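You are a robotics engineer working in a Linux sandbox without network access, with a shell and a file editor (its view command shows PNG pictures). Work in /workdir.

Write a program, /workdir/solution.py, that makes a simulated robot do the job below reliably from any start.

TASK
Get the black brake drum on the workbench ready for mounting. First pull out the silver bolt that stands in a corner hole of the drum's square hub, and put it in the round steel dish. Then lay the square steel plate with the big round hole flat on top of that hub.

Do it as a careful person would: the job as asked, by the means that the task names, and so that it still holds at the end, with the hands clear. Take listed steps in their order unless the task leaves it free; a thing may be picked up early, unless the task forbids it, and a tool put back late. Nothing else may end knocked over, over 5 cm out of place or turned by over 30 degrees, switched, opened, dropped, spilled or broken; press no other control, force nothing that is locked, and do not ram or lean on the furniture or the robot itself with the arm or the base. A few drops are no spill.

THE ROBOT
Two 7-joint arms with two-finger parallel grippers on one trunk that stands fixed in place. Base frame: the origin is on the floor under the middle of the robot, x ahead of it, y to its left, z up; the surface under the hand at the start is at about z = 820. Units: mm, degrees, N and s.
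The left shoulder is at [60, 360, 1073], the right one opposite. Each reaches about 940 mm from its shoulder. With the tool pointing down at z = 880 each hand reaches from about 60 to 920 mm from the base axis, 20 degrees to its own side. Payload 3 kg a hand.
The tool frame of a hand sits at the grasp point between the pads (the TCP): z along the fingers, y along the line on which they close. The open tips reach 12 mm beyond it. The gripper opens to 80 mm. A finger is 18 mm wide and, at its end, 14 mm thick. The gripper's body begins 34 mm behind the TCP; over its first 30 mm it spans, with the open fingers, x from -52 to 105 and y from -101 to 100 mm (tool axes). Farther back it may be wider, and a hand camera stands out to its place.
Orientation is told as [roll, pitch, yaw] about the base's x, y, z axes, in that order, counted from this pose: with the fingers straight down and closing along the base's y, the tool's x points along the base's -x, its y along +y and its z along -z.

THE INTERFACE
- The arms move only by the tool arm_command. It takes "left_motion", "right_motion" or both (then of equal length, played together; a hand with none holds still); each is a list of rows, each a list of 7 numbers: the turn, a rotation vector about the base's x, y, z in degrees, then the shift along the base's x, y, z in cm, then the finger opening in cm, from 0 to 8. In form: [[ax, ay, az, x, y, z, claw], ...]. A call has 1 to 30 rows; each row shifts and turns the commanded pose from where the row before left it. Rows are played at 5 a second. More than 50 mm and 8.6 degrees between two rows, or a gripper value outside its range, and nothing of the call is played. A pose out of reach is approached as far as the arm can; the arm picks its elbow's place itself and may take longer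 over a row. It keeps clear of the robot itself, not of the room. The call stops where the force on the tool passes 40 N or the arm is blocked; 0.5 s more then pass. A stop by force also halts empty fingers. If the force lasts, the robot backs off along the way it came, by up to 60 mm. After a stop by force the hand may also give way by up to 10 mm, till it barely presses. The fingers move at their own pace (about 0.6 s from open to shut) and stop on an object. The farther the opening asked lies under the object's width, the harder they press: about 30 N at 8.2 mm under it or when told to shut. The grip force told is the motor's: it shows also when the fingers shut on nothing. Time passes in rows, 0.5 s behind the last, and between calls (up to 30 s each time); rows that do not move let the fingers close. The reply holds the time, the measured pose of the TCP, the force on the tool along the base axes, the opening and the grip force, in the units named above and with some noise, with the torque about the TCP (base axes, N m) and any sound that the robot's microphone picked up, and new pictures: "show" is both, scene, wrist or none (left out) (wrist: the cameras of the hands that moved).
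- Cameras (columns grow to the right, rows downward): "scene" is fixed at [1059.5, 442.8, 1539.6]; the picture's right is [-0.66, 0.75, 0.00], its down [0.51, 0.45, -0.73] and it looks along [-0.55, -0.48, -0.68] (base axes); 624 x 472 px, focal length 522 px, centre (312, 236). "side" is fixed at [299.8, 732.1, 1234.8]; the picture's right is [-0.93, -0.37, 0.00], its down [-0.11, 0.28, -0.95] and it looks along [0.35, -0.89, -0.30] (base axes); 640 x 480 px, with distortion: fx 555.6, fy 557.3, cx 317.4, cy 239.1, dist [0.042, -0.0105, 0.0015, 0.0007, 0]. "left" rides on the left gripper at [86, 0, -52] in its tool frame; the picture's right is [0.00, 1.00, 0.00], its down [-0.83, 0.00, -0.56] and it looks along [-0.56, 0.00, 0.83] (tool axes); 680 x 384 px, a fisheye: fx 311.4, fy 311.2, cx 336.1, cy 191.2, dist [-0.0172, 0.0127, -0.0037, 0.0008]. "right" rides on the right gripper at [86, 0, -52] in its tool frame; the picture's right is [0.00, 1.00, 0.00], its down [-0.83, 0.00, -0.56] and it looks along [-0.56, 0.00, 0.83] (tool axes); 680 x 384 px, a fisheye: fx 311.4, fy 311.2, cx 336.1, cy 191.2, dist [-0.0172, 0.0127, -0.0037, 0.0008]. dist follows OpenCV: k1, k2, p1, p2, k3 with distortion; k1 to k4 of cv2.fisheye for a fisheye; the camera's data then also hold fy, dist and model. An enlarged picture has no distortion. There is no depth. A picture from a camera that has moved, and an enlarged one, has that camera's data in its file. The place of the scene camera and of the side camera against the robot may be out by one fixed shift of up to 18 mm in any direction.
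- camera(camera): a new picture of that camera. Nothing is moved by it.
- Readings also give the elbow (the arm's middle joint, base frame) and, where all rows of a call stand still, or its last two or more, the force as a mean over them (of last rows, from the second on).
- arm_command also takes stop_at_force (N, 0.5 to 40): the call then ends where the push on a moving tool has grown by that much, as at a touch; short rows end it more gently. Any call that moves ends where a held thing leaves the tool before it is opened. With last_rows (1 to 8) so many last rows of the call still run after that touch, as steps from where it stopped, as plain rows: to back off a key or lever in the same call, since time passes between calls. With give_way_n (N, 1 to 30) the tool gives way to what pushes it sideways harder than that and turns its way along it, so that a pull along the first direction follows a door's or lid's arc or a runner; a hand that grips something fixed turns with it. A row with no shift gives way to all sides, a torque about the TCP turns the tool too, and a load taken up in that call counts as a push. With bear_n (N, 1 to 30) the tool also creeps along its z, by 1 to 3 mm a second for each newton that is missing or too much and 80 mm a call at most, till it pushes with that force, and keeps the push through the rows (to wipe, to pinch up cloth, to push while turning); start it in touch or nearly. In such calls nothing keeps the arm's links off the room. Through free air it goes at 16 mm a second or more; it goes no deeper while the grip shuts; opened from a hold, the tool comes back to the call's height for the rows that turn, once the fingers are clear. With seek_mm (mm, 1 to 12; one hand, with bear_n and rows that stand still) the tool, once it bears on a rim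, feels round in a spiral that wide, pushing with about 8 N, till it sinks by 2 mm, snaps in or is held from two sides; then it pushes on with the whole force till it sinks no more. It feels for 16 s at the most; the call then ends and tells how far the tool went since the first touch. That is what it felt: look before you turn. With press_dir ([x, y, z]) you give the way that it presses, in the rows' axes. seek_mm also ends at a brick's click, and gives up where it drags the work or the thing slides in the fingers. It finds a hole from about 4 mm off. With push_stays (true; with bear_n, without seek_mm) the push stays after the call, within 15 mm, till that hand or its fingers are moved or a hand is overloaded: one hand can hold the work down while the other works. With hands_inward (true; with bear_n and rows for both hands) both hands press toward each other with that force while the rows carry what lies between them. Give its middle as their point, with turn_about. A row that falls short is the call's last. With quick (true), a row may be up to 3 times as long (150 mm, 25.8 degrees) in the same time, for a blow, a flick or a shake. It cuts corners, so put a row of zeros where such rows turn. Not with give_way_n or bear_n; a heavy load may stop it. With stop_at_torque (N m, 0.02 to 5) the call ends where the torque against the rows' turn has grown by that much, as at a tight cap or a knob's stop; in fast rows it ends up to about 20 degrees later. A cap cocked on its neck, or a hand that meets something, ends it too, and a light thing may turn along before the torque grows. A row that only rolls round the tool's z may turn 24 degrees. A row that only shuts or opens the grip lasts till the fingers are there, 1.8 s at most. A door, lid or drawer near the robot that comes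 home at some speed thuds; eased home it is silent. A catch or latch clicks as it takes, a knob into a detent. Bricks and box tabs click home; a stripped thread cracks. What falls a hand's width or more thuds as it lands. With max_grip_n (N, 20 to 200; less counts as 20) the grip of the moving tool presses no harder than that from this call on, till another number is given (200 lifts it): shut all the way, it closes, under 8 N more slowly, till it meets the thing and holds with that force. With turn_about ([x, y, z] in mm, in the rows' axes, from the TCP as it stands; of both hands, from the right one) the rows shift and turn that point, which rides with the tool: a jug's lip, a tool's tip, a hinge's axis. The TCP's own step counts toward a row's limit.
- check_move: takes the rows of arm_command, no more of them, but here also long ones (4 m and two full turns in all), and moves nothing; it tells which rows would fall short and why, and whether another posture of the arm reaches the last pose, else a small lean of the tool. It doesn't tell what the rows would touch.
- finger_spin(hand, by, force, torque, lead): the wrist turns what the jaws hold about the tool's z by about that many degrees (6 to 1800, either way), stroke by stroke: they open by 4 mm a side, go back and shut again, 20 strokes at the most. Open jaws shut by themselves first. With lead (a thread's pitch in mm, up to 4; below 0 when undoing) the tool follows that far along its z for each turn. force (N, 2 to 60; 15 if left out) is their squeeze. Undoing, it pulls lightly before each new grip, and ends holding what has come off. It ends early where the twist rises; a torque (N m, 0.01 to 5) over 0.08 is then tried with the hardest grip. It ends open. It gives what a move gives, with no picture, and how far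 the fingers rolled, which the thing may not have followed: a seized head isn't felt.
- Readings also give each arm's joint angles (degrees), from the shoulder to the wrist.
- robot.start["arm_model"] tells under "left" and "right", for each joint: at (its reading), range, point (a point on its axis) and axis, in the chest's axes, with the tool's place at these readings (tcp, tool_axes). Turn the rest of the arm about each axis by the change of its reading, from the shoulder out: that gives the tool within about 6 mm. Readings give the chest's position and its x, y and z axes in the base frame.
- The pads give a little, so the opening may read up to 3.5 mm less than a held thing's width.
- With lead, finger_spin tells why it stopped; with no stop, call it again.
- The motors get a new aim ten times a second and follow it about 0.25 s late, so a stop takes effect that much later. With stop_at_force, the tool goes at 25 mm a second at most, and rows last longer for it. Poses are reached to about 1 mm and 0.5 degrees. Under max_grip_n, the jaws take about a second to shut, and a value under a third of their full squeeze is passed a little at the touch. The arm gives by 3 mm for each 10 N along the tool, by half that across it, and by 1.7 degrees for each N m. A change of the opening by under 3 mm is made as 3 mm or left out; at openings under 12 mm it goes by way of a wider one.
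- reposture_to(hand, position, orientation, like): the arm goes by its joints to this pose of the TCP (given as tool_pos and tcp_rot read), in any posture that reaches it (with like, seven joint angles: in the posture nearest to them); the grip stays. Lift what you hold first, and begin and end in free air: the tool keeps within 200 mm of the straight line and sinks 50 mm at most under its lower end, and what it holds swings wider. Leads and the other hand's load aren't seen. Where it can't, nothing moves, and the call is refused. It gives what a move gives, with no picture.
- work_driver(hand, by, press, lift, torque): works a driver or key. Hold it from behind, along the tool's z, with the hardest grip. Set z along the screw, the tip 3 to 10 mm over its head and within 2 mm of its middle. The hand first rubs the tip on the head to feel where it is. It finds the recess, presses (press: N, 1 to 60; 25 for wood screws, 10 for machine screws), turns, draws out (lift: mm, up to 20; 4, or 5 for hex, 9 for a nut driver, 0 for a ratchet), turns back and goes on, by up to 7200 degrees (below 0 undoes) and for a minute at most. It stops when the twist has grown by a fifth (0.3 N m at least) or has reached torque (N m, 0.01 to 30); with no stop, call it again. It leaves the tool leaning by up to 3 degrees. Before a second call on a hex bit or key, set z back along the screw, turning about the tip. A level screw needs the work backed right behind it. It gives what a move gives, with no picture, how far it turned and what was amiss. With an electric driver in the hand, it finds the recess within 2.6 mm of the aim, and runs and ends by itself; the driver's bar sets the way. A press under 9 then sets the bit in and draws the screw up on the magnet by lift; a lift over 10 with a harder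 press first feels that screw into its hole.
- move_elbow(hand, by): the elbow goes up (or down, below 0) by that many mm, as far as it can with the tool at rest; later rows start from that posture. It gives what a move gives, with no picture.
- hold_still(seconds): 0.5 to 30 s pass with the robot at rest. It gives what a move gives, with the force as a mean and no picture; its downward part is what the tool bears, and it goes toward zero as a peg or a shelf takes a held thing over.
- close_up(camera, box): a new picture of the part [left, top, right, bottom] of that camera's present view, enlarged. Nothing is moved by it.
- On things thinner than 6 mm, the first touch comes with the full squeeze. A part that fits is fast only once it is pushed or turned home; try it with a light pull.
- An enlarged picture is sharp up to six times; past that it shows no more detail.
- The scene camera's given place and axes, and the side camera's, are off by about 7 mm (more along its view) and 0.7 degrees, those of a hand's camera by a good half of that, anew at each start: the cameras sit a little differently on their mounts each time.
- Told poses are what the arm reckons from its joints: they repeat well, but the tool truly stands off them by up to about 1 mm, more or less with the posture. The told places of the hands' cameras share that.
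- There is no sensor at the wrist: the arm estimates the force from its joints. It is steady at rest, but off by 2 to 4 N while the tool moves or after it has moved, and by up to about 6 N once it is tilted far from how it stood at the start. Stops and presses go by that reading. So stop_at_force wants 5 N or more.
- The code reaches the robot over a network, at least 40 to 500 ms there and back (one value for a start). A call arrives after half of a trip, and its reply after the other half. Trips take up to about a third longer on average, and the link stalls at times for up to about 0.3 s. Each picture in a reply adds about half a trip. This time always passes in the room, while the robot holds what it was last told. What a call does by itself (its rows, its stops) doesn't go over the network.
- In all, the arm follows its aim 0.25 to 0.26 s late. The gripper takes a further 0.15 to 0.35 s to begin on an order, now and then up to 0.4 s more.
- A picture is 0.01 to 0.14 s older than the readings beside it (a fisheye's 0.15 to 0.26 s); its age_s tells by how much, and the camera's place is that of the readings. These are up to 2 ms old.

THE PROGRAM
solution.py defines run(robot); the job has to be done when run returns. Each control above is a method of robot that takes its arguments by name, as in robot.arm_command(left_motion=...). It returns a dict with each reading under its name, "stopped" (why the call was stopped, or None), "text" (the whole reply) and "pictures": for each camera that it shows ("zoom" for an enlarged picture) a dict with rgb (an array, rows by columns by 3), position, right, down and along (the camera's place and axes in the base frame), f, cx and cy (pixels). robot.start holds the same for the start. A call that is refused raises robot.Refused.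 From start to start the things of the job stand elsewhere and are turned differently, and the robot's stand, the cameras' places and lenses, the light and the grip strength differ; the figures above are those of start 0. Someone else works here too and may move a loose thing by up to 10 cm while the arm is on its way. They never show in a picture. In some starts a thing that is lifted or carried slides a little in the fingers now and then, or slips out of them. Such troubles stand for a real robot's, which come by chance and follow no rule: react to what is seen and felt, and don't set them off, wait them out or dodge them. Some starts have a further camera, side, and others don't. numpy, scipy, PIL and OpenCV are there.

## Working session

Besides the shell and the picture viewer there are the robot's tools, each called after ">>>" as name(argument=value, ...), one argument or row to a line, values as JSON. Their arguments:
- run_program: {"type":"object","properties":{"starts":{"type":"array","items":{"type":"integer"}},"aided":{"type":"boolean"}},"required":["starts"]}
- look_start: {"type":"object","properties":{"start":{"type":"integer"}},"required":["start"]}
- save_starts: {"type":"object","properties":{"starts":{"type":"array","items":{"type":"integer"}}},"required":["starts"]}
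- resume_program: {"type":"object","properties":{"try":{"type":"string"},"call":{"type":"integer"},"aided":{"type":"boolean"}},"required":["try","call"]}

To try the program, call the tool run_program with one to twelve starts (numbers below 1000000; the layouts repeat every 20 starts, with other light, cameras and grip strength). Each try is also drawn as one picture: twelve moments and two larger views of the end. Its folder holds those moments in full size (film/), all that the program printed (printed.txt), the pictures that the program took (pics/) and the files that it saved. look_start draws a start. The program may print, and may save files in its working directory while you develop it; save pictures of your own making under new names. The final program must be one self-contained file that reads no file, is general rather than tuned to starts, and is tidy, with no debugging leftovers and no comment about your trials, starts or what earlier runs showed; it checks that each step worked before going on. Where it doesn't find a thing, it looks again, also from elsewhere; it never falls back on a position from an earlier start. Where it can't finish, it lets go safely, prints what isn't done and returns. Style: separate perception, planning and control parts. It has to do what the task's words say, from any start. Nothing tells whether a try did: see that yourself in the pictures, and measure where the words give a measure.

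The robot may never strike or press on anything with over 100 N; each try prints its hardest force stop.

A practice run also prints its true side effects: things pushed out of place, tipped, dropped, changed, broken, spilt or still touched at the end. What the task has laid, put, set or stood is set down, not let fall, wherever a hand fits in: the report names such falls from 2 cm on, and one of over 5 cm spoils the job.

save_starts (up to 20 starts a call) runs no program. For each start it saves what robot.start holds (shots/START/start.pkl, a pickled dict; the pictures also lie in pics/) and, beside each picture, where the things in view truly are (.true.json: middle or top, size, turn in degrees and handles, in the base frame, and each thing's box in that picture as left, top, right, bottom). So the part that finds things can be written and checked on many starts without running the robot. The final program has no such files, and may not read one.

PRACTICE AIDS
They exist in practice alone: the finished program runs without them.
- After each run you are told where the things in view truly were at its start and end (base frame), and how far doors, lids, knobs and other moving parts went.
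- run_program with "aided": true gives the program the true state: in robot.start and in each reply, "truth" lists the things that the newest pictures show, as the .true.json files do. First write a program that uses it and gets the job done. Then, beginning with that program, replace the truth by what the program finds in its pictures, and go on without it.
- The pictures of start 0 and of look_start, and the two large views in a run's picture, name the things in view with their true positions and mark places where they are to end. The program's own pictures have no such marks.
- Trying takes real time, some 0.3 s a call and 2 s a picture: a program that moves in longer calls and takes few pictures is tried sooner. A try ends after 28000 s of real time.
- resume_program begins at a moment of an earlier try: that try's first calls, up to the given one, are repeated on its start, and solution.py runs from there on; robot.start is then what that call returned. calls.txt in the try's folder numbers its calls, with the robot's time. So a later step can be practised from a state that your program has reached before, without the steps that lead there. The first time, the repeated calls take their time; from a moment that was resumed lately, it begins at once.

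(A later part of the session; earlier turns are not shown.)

```bash
cd /workdir && cat src/e_job.py
```

```text
class Cell:
    """The robot at its bench: it gets the arms about, and keeps what is known of the things up to date."""

    def __init__(self, robot):
        self.robot = robot
        self.arms = [Arm(robot, side) for side in SIDES]
        self.world = World()
        self.ruled_out = []         # (part, place) where a close look did not show that part

    def way(self, arm, goals, then=lambda goal: [], load=()):
        """Waypoints to the first of the goals that the arm can reach, and can go on from as `then` tells; or None."""
        for goal in goals[:12]:
            waypoints = route(arm.reach, self.world, arm.aim, goal, load)
            if arm.can_pass(waypoints + then(goal)):
                return waypoints
        return self.way(arm, goals, then) if goals and not load and self.unwind(arm, goals[0].pos) else None

    def unwind(self, arm, point):
        """Brings an arm that is wound up into an easy posture, high up on its way to a point. Tells whether it did."""
        for start in (arm.aim, arm.reach.drawn_in(arm.aim)) if arm.is_wound_up else ():
            waypoints = route(arm.reach, self.world, arm.aim, start.at_height(max(start.pos[2], FREE_AIR)))
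            if arm.can_pass(waypoints):
                arm.move(waypoints, arm.pace)
                arm.reposture(arm.reach.drawn_in(Pose(point, arm.reach.direction(point))).at_height(FREE_AIR))
                return not arm.is_wound_up
        return False

    def go(self, arm, goals, *options, **named):
        """Follows the way to one of the goals, and returns that goal."""
        waypoints = self.way(arm, goals, *options, **named)
        if waypoints is None:
            raise Trouble(f"the {arm.side} arm has no way to where it is needed")
        arm.move(waypoints, arm.pace)
        return waypoints[-1]

    def views_from(self, arm, choices):
        """Views of the hand camera: one from each list of poses in which the arm can reach any."""
        for goals in choices:
            waypoints = self.way(arm, goals)
            if waypoints:
                arm.move(waypoints, arm.pace)
                yield arm.view()

    def hover(self, arm, goals, then=lambda goal: [], load=()):
        """Goes to over the first of the goals that the arm can reach; returns that goal."""
        def onward(above):
            return [above.raised(-HOVER), *then(above.raised(-HOVER))]

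        return self.go(arm, [goal.raised(HOVER) for goal in goals], onward, load).raised(-HOVER)

    def park(self, *arms):
        for arm in arms:
            if span(arm.aim.pos, arm.reach.rest.pos) > 10:
                self.go(arm, [arm.reach.rest])

    def engage(self, arm):
        self.park(*(other for other in self.arms if other is not arm))

    def fixed_view(self, camera="scene"):
        self.park(*self.arms)
        return View.of(self.robot.camera(camera=camera)["pictures"][camera])

    def overviews(self):
        """Views of the whole bench: from the fixed cameras first, then from the hands."""
        for camera in ("scene", "side"):
            if camera in self.robot.start["pictures"]:
                yield self.fixed_view(camera)
        for arm in self.arms:
            self.engage(arm)
            yield from self.views_from(arm, ([pose] for pose in arm.reach.lookouts()))

    def seek(self, *parts):
        """Finds roughly those of the parts whose place is not known."""
        missing = [part for part in parts if getattr(self.world, part.name) is None]
        views = self.overviews()
        while missing:
            view = next(views, None)
            if view is None:
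                self.ruled_out.clear()
                raise Trouble(f"the {missing[0].name} is nowhere to be seen")
            for part in list(missing):
                avoided = [place for other, place in self.ruled_out if other is part]
                avoided += [self.world.drum] if self.world.drum is not None else []
                for place in rough_places(view, part, BENCH_Z):
                    if all(span(place.pos, other.pos) > 60 for other in avoided):
                        setattr(self.world, part.name, place)
                        missing.remove(part)
                        break

    def sight(self, arm, part):
        """Finds a part in a new picture from where the hand is. Returns that view, and how far the part has moved."""
        known = getattr(self.world, part.name)
        picture = arm.picture()
        place = arm.eye.find(picture, part, known.pos, 130)
        if place is None:
            return arm.eye.view(picture), np.inf
        place = place.turned(180) if abs(wrap(place.yaw - known.yaw)) > 90 else place
        setattr(self.world, part.name, place)
        return arm.eye.view(picture), span(place.pos, known.pos) + abs(wrap(place.yaw - known.yaw))

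    def examine(self, arm, part, windings, **framing):
        """Looks at a part from several sides, following it if it is not where it was; returns the views."""
        views = []
        for winding in (*windings, windings[0], -windings[0] + 30):
            known = getattr(self.world, part.name)
            self.go(arm, look_poses(arm.reach, self.world, known.above(part.top), winding, **framing))
            view, shift = self.sight(arm, part)
            views = [*views, view] if shift < 25 else [view] if shift < 60 else []
            if len(views) == len(windings):
                return views
        if views:
            return views
        self.ruled_out.append((part, known))
        setattr(self.world, part.name, None)
        raise Trouble(f"the {part.name} is not where it was thought to be")

    def confirm(self, arm, part):
        """Updates the place of a part from where the hand hovers; returns its small shift.

        Where too little of the part is in the picture to measure it, the piece that shows has to be in its place.
        """
        known = getattr(self.world, part.name)
        view, shift = self.sight(arm, part)
        cut_off = np.isinf(shift) and share_shown(view, part.outline, known) < 0.85
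        if shift > 10 and not (cut_off and has_stayed(view, part.rough_outline, known)):
            raise Trouble(f"the {part.name} is not seen in its place")
        return getattr(self.world, part.name).pos - known.pos

    def filled_holes(self, arm, expected):
        """Looks at the drum, and tells which corner holes of its hub are not seen to be empty.

        If those are more than expected, it also looks from higher up, since the boss may have hidden one.
        """
        empty = np.zeros(len(CORNER_HOLES), bool)
        for windings, framing in (((55, -55), {}), ((90, -90), {"height": 170, "angle": 24})):
            for view in self.examine(arm, DRUM, windings, **framing):
                empty |= open_holes(view, self.world.drum)
            if np.sum(~empty) <= expected:
                break
        return CORNER_HOLES[~empty]


# ======================================================================================
# The job
# ======================================================================================

ATTEMPTS = 10
HARMLESS_FALL = 30.0


class BoltStep:
    """Brings the bolt from its hole in the hub into the dish."""
    goal = "the bolt is not in the dish"

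    def __init__(self, cell):
        self.cell, self.world = cell, cell.world
        self.lead = self.arm = None     # the arm that is best placed for this step, and the one at work
        self.survey = []            # (pose of the hand or None, view), from while the bolt stood in its hole
        self.loosened = False
        self.came_down = False      # whether the bolt last left the hand low in the dish
        self.tries_in_dish = 5      # left for taking up a bolt that fell into the dish

    def attempt(self):
        self.cell.seek(DRUM, DISH)
        self.lead = self.lead or min(self.cell.arms, key=lambda arm: max(
            span(arm.reach.shoulder, self.world.drum.pos) + 30, span(arm.reach.shoulder, self.world.dish.pos)))
        if not (self.arm and self.arm.holds):
            lost_at = (self.arm or self.lead).last_held_at
            self.use(self.lead)
            self.arm.grip(80)
            if self.loosened:
                self.retrieve(lost_at)
            else:
                self.take_from_hub()
        if self.arm.holds:
            self.lay_in_dish()

    def use(self, arm):
        self.arm = arm
        self.cell.engage(arm)

    def take_from_hub(self):
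        scene = self.cell.fixed_view()
        holes = self.cell.filled_holes(self.arm, 1)
        if len(holes) != 1:
            raise Trouble(f"{len(holes)} holes of the hub look filled")
        head = self.world.drum.to_base((*holes[0], BOLT_TOP))
        self.take_survey(scene, head)
        self.pull(head)

    def take_survey(self, scene, head):
        """Keeps pictures of the drum and of the way to the dish, so that a dropped bolt would show as a change."""
        arm, world = self.arm, self.world
        way = world.dish.pos - world.drum.pos
        between = world.drum.pos + way / 2 + 30 * heading(bearing(way))
        views = [(None, scene)]
        for target, winding, height in ((world.drum.above(HUB_TOP), -55, 180), (world.drum.above(HUB_TOP), 55, 180),
                                        (between, 70, 240), (between, -70, 240)):
            pose = self.cell.go(arm, look_poses(arm.reach, world, target, winding, height, 24))
            views.append((pose, arm.view()))
        world.drum = by_label([view for _, view in views[1:]], world.drum)
        standing = head + box_points((-11, 11), (-11, 11), (2, HUB_TOP - BOLT_TOP))
        self.survey = [(pose, view.without(standing) if pose else view) for pose, view in views]

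    def pull(self, head):
        """Draws the bolt out of its hole; `head` is the place of its top."""
        arm, world = self.arm, self.world
        on_drum = world.drum.to_own(head)
        arm.grip(0)
        grasp = self.cell.hover(arm, ranked(bolt_grasps(arm.reach, world, head)),
                                lambda grasp: [grasp.raised(THREAD_START).swung(head, UNSCREW).raised(HOVER)])
        self.cell.confirm(arm, DRUM)
        grasp, head = grasp.shifted(world.drum.to_base(on_drum) - head), world.drum.to_base(on_drum)

        touch = touch_pose(grasp, head)
        arm.move([touch.raised(25)], SLOW)
        touched = arm.feel(touch.raised(-OVERRUN))
        standing = arm.pos[2] - touch.pos[2]
        if not touched or not has_stayed(arm.view(), DRUM.rough_outline, world.drum):
            raise Trouble("the bolt's head was not felt where it was seen")
        arm.move([grasp.raised(standing + BOLT_HEAD + 3)], SLOW)
        arm.grip(BOLT_OPENING)
        if arm.feel(grasp.raised(standing)):
            raise Trouble("the fingers met something beside the bolt")
        arm.settle(grasp.raised(standing))
        arm.grip(0)
        if not 11 < arm.width < 18.5:
            raise Trouble(f"the fingers shut to {arm.width:.0f} mm, not on the bolt's head")
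        bolt = Place(head + (standing - BOLT_LENGTH / 2) * UP).seen_from(arm)
        self.loosened = True
        self.unscrew(grasp.raised(standing + (THREAD_START if standing < THREAD_START / 2 else 0)), head)
        self.lift(bolt, grasp.pos[2] + HOVER)

    def unscrew(self, at_thread, head):
        """Draws the bolt up to where its thread catches, and frees it by turning anticlockwise under a light pull."""
        arm = self.arm
        arm.feel(at_thread, PULL_FORCE, 1.0)
        for _ in range(3):
            pulling = arm.aim.at_height(arm.pos[2] + PRELOAD)
            arm.move([pulling, pulling.swung(head, UNSCREW / 3)], SLOW)
            if not arm.feel(arm.aim.at_height(at_thread.pos[2] + 15), PULL_FORCE, 1.0):
                return
        raise Trouble("the bolt is still caught in its hole")

    def lift(self, bolt, z):
        self.arm.holds, self.came_down = bolt, False
        self.arm.move([self.arm.aim.at_height(z)], SLOW)
        self.check_hold()

    def check_hold(self):
        if self.arm.width < EMPTY or not self.arm.holds:
            raise Trouble("the bolt has slipped out")

    def retrieve(self, lost_at):
        """Finds the bolt after it has left the hand, and takes it up again unless it may stay where it lies."""
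        arm, world = self.arm, self.world
        contents = self.chart_dish()
        heads = [world.drum.to_base((*hole, BOLT_TOP)) for hole in self.cell.filled_holes(arm, 1)]
        changes = Changes.between(self.repeat_survey(), world.relief(lost_at))
        for spot in [*(head - 12 * UP for head in heads), *changes.spots()]:
            bolt = self.inspect(spot, changes)
            for head in heads:
                if stands_in_hole(bolt, head):
                    return self.pull(head)
            if bolt.score > BOLT_SURE:
                return self.take_from_dish(bolt, contents) if self.is_in_dish(bolt) else self.pick_up(bolt, contents)
        raise Trouble("the dropped bolt is nowhere to be seen")

    def is_in_dish(self, bolt):
        return bolt.score > BOLT_SURE and span(bolt.pos, self.world.dish.pos) < DISH_FLOOR_RADIUS

    def take_from_dish(self, bolt, contents):
        """Takes up a bolt that fell into the dish from high up, to lay it down properly; if need be, it is first
        rolled away from the wall."""
        if self.came_down or not self.tries_in_dish:
            return print("The bolt lies in the dish, and is left there.")
        self.tries_in_dish -= 1
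        for _ in range(3):
            touches = ranked(rollings(self.arm.reach, self.world, bolt))
            if not touches:
                break
            self.arm.grip(0)
            shift = ROLL_STROKE * away_from_wall(bolt, self.world.dish)
            self.arm.drag(self.cell.hover(self.arm, touches), shift, ROLL_FORCE)
            self.arm.grip(80)
            contents, bolt = self.chart_dish(), self.inspect(bolt.pos + shift / 2)
            if not self.is_in_dish(bolt):
                raise Trouble("the bolt does not show where it was rolled to")
        self.pick_up(bolt, contents)

    def repeat_survey(self):
        """Takes the pictures of the survey once more; returns pairs of the earlier and the new view."""
        pairs = []
        for pose, before in self.survey[::-1]:
            if pose:
                self.cell.go(self.arm, [pose])
            pairs.append((before, self.arm.view() if pose else self.cell.fixed_view()))
        return pairs

    def inspect(self, spot, changes=None):
        """Looks at a spot from all round, and returns the likeliest place of the bolt there."""
        arm, world = self.arm, self.world
        windings = np.linspace(*WINDING[arm.side], 9)[1::2]
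        views = list(self.cell.views_from(arm, (look_poses(arm.reach, world, spot, w, 90, 26) for w in windings)))
        return fit_bolt(views, spot, world.floors, changes) if len(views) > 1 else Place(spot)

    def chart_dish(self):
        view, = self.cell.examine(self.arm, DISH, (0,), **DISH_FRAMING)
        return dish_chart(view, self.world.dish)

    def choose_grasps(self, bolt, contents):
        """Grasps of the loose bolt, best first, by the arm at work, or else by the other one, which then takes over."""
        for arm in sorted(self.cell.arms, key=lambda arm: arm is not self.arm):
            grasps = ranked(loose_grasps(arm.reach, self.world, bolt, contents))
            if grasps:
                self.use(arm)
            if self.cell.way(arm, [grasp.raised(HOVER) for grasp in grasps], lambda above: [above.raised(-HOVER)]):
                return grasps
        raise Trouble("neither hand can get at the dropped bolt")

    def straddle(self, grasps):
        """Brings the open fingers down beside the loose bolt; where something is in their way, it tries elsewhere."""
        arm = self.arm
        for tries_left in range(4)[::-1]:
            grasp = self.cell.hover(arm, grasps)
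            arm.grip(grasp.opening)
            if arm.feel(grasp.raised(-2)):
                arm.play([arm.aim.raised(1.5)])
            grasps = [other for other in grasps
                      if span(other.pos, grasp.pos) > 8 or abs(wrap(other.yaw - grasp.yaw, 180)) > 40]
            if arm.pos[2] < grasp.pos[2] + 5 or not (grasps and tries_left):
                return grasp
            arm.rise()

    def pick_up(self, bolt, contents):
        grasp = self.straddle(self.choose_grasps(bolt, contents))
        arm = self.arm
        arm.grip(0)
        if arm.width < EMPTY:
            raise Trouble("the fingers missed the bolt")
        held = bolt.seen_from(arm)
        if arm.feel(arm.aim.shifted(12 * (bolt.axes[:, 2] if bolt.lean < 55 else UP)), PULL_FORCE):
            raise Trouble("what the fingers hold does not come up")
        self.lift(held, grasp.pos[2] + HOVER)

    def lay_in_dish(self):
        arm, world = self.arm, self.world
        contents = self.chart_dish()
        laying = self.cell.hover(arm, bolt_layings(arm.reach, world, arm.holds, arm.width + RELEASE, contents))
        laying = laying.shifted(self.cell.confirm(arm, DISH))
        arm.feel(laying.raised(-4))
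        self.came_down = not arm.holds and arm.last_held_at[2] < laying.pos[2] + HARMLESS_FALL
        self.check_hold()
        if arm.pos[2] > laying.pos[2] + 14 or not has_stayed(arm.view(), DISH.outline, world.dish):
            raise Trouble("the bolt did not get down into the dish")
        laid_at = np.append(arm.holds.carried_by(arm).pos[:2], BENCH_Z + DISH_FLOOR + FLANGE_RADIUS)
        self.came_down = True
        self.let_go()
        arm.grip(80)
        if not self.is_in_dish(self.inspect(laid_at)):
            raise Trouble("the bolt does not show where it was laid in the dish")

    def let_go(self):
        self.arm.holds = None
        self.arm.grip(self.arm.width + RELEASE)
        self.arm.rise()

    def recover(self):
        """Gets the hand clear after a trouble. It keeps the bolt if that is out of its hole."""
        arm = self.arm
        if arm is None:
            return
        arm.grip(arm.opening)
        if arm.width < EMPTY:
            arm.holds = None
        if not arm.holds and arm.opening == 0:
            arm.grip(arm.width + RELEASE)
        if arm.pos[2] < BENCH_Z + 220:
            arm.rise()

    def give_up(self):
        """Sets a bolt that is still in the hand down on the bench, in front of the drum."""
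        arm = self.arm
        if arm and arm.holds:
            self.cell.hover(arm, bench_layings(arm.reach, self.world))
            if arm.feel(arm.aim.at_height(BENCH_Z)):
                self.let_go()


class PlateStep:
    """Lays the plate on the hub."""
    goal = "the plate does not lie flat on the hub"

    def __init__(self, cell):
        self.cell, self.world = cell, cell.world
        self.arm = None
        self.pick_up = None         # the pose at which the held plate was taken
        self.unfit_spots = []       # where the plate could not be set down
        self.mounted = False

    def attempt(self):
        for _ in range(4):
            if self.mounted:
                return self.check()
            self.cell.seek(DRUM, PLATE)
            plan = self.choose()
            {"mount": self.mount, "lift": self.shift, "slide": self.slide, "drag": self.drag}[plan.kind](plan)
        raise Trouble("the plate could not be brought within reach of the hub")

    def chart_bench(self):
        """Charts the bare bench from the scene camera, set right by the drum, whose place a hand has measured."""
        world, view = self.world, self.cell.fixed_view()
        plate, drum = rough_place_near(view, PLATE, world.plate), rough_place_near(view, DRUM, world.drum)
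        if plate:
            chart = bench_chart(view, plate)
            shift = world.drum.pos - drum.pos if drum else world.plate.pos - plate.pos
            world.bench = Chart(chart.grid + shift, chart.taken)
        if world.bench:
            world.bench = world.bench.blocked([world.dish.pos, *self.unfit_spots], DISH_RADIUS)

    def choose(self):
        """Plans the next move of the plate, looks at it with the arm that is to make it, and goes over it."""
        cell, world = self.cell, self.world
        self.chart_bench()
        reaches = [arm.reach for arm in cell.arms]
        for arm in dict.fromkeys(cell.arms[reaches.index(reach)] for reach in handiest(reaches, world)):
            self.arm = arm
            cell.engage(arm)
            arm.grip(80)
            sees_drum = bool(ranked(mounts(arm.reach, world)))
            if sees_drum and len(cell.filled_holes(arm, 0)):
                raise Trouble("the hub is not bare")
            cell.examine(arm, PLATE, (0,) if sees_drum else (55, -55))
            arm.grip(0)
            plans = [plan for plan in transfers(reaches, world) if plan.reach is arm.reach]
            plans = [plan for plan in plans if sees_drum or plan.kind != "mount"][:15]
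            plan = self.approach(plans)
            if not plan and plans and cell.unwind(arm, world.plate.pos):
                plan = self.approach(plans)
            if plan:
                return replace(plan, grasp=plan.grasp.shifted(cell.confirm(arm, PLATE)))
        raise Trouble("neither arm has a way to move the plate")

    def approach(self, plans):
        """Goes over the grasp of the first plan that the arm can carry out, and returns that plan, or None."""
        arm = self.arm
        for plan in plans:
            there = route(arm.reach, self.world, arm.aim, plan.grasp.raised(HOVER))
            lifted = plan.kind in ("mount", "lift")
            onward = route(arm.reach, self.world, there[-1], plan.laying.raised(OVER_BOSS)) if lifted else []
            if arm.can_pass([*there, plan.grasp, *onward, plan.laying]):
                arm.move(there)
                return plan
        return None

    def enter(self, grasp):
        """Puts the shut fingers into the plate's hole, down to the bench. Returns the grasp, set right by what
        was seen and felt."""
        arm, world = self.arm, self.world
        arm.move([grasp.raised(25)], SLOW)
        lift = PLATE_THICK - spread_depth(grasp.tilt)
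        touched = arm.feel(grasp.raised(-lift - OVERRUN))
        plate = sight_held_plate(arm.view(), world.plate)
        if not touched or plate is None or arm.pos[2] > grasp.pos[2] + 4:
            raise Trouble("the fingers did not get into the plate's hole")
        grasp = grasp.shifted((plate.pos - world.plate.pos) * (1, 1, 0)).at_height(arm.pos[2] - 0.6 + lift)
        world.plate = plate.laid_at(BENCH_Z)
        return grasp

    def slide(self, plan):
        """Slides the plate along the bench, with the shut fingers in its hole."""
        arm = self.arm
        grasp = self.enter(plan.grasp).at_height(arm.pos[2] + 2)
        arm.move([grasp], SLOW)
        stuck = arm.feel(plan.laying.at_height(grasp.pos[2]), SLIDE_FORCE, 5.0)
        self.world.plate = replace(self.world.plate, pos=self.world.plate.pos + (arm.pos - grasp.pos) * (1, 1, 0))
        arm.move([arm.aim.shifted(4 * heading(bearing(grasp.pos - arm.pos)))], SLOW)
        arm.rise()
        if stuck:
            raise Trouble("the plate met something on the bench")

    def drag(self, plan):
        """Draws the plate along the bench, with the finger tips pressed on it."""
        shift = (plan.laying.pos - plan.grasp.pos) * (1, 1, 0)
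        self.arm.drag(plan.grasp, shift, DRAG_FORCE)
        self.world.plate = replace(self.world.plate, pos=self.world.plate.pos + shift)

    def lift(self, plan):
        """Lifts the plate on the fingers, spread in its hole."""
        arm = self.arm
        self.pick_up = self.enter(plan.grasp)
        arm.settle(self.pick_up)
        arm.grip(SPREAD)
        if not self.has_hold():
            raise Trouble("the fingers found no hold in the plate's hole")
        arm.holds = self.world.plate.seen_from(arm)
        arm.rise()
        self.check_hold(arm.view())

    def has_hold(self):
        return self.arm.width < SPREAD - 3

    def check_hold(self, view):
        """Sees how the plate hangs on the fingers, and returns the space that it takes up."""
        arm = self.arm
        plate = sight_held_plate(view, arm.holds.carried_by(arm))
        if plate is None or not self.has_hold():
            raise Trouble("the plate is not seen in the hand")
        arm.holds = plate.seen_from(arm)
        return plate.to_base(PLATE_HULL)

    def shift(self, plan):
        self.lift(plan)
        self.set_down(plan.laying)

    def set_down(self, laying):
        arm = self.arm
        self.cell.hover(arm, [laying], load=[arm.holds.to_base(PLATE_HULL)])
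        if not arm.feel(laying.raised(-OVERRUN), SEAT_FORCE) or arm.pos[2] > laying.pos[2] + 12:
            self.unfit_spots.append(laying.pos)
            raise Trouble("the plate did not come down on the bench")
        self.world.plate = arm.holds.carried_by(arm).laid_at(BENCH_Z)
        self.let_go()

    def mount(self, plan):
        def over_boss():
            return min((pose for _, pose in hub_layings(arm.reach, world, arm.holds, arm.aim)),
                       key=lambda pose: abs(pose.yaw - plan.laying.yaw))

        def check_drum():
            view = arm.view()
            if not has_stayed(view.without(self.check_hold(view)), DRUM_EDGE, world.drum):
                raise Trouble("the drum has moved")

        arm, world = self.arm, self.world
        self.lift(plan)
        self.cell.go(arm, [over_boss().raised(OVER_BOSS)], load=[arm.holds.to_base(PLATE_HULL)])
        check_drum()
        laying = over_boss()
        arm.settle(laying.raised(6))
        if not arm.feel(laying.raised(-PLATE_THICK / 2 - OVERRUN), SEAT_FORCE):
            raise Trouble("the plate did not come down on the boss")
        check_drum()
        self.let_go()
        self.mounted = True

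    def let_go(self):
        """Shuts the fingers and draws them out of the hole; spreading them again shows that the plate has stayed."""
        arm = self.arm
        arm.play([arm.aim.raised(1.5)])
        arm.grip(0)
        arm.rise(OVER_BOSS)
        arm.grip(SPREAD)
        if self.has_hold():
            raise Trouble("the plate has not come off the fingers")
        arm.holds = None
        arm.rise()

    def check(self):
        """Sees that the plate lies flat on the hub, round the boss. If it is not on the hub, it has to be sought."""
        arm, world = self.arm, self.world
        seat = world.drum.above(HUB_TOP)
        arm.grip(80)
        on_hub = False
        for view in self.cell.views_from(arm, (look_poses(arm.reach, world, seat, w) for w in (0, 55, -55))):
            plate, _ = locate(view, PLATE.outline, seat, 30, (0, 6, 12), lean=5.0)
            if plate.score > SURE and plate.lean < 2.5 and span(plate.pos, seat) < 5 and plate.pos[2] < seat[2] + 4:
                return
            on_hub = on_hub or plate.score > SURE
        if not on_hub:
            self.mounted, world.plate = False, None
        raise Trouble("the plate is not seen flat on the hub")

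    def recover(self):
        """Gets the hand clear after a trouble. A plate that is still in it goes back to where it was taken."""
        arm = self.arm
        if arm is None:
            return
        if arm.holds and not self.has_hold():
            arm.holds = self.world.plate = None
        if arm.holds:
            self.set_down(self.pick_up)
        elif arm.pos[2] < BENCH_Z + 220:
            arm.rise()

    give_up = recover


def carry_out(step, refusal):
    """Tries a step until it has worked; if it will not, lets go safely. Tells whether it is done."""
    for action in (step.attempt, step.recover) * ATTEMPTS + (step.give_up,):
        try:
            action()
            if action == step.attempt:
                return True
        except (Trouble, refusal) as trouble:
            print(f"Trouble: {trouble}.")
    return False


def run(robot):
    cell = Cell(robot)
    steps = [BoltStep(cell), PlateStep(cell)]
    while steps and carry_out(steps[0], robot.Refused):
        steps.pop(0)
    for step in steps:
        print(f"Not done: {step.goal}.")
    try:
        cell.park(*cell.arms)
    except (Trouble, robot.Refused) as trouble:
        print(f"The hands are not parked: {trouble}.")
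```

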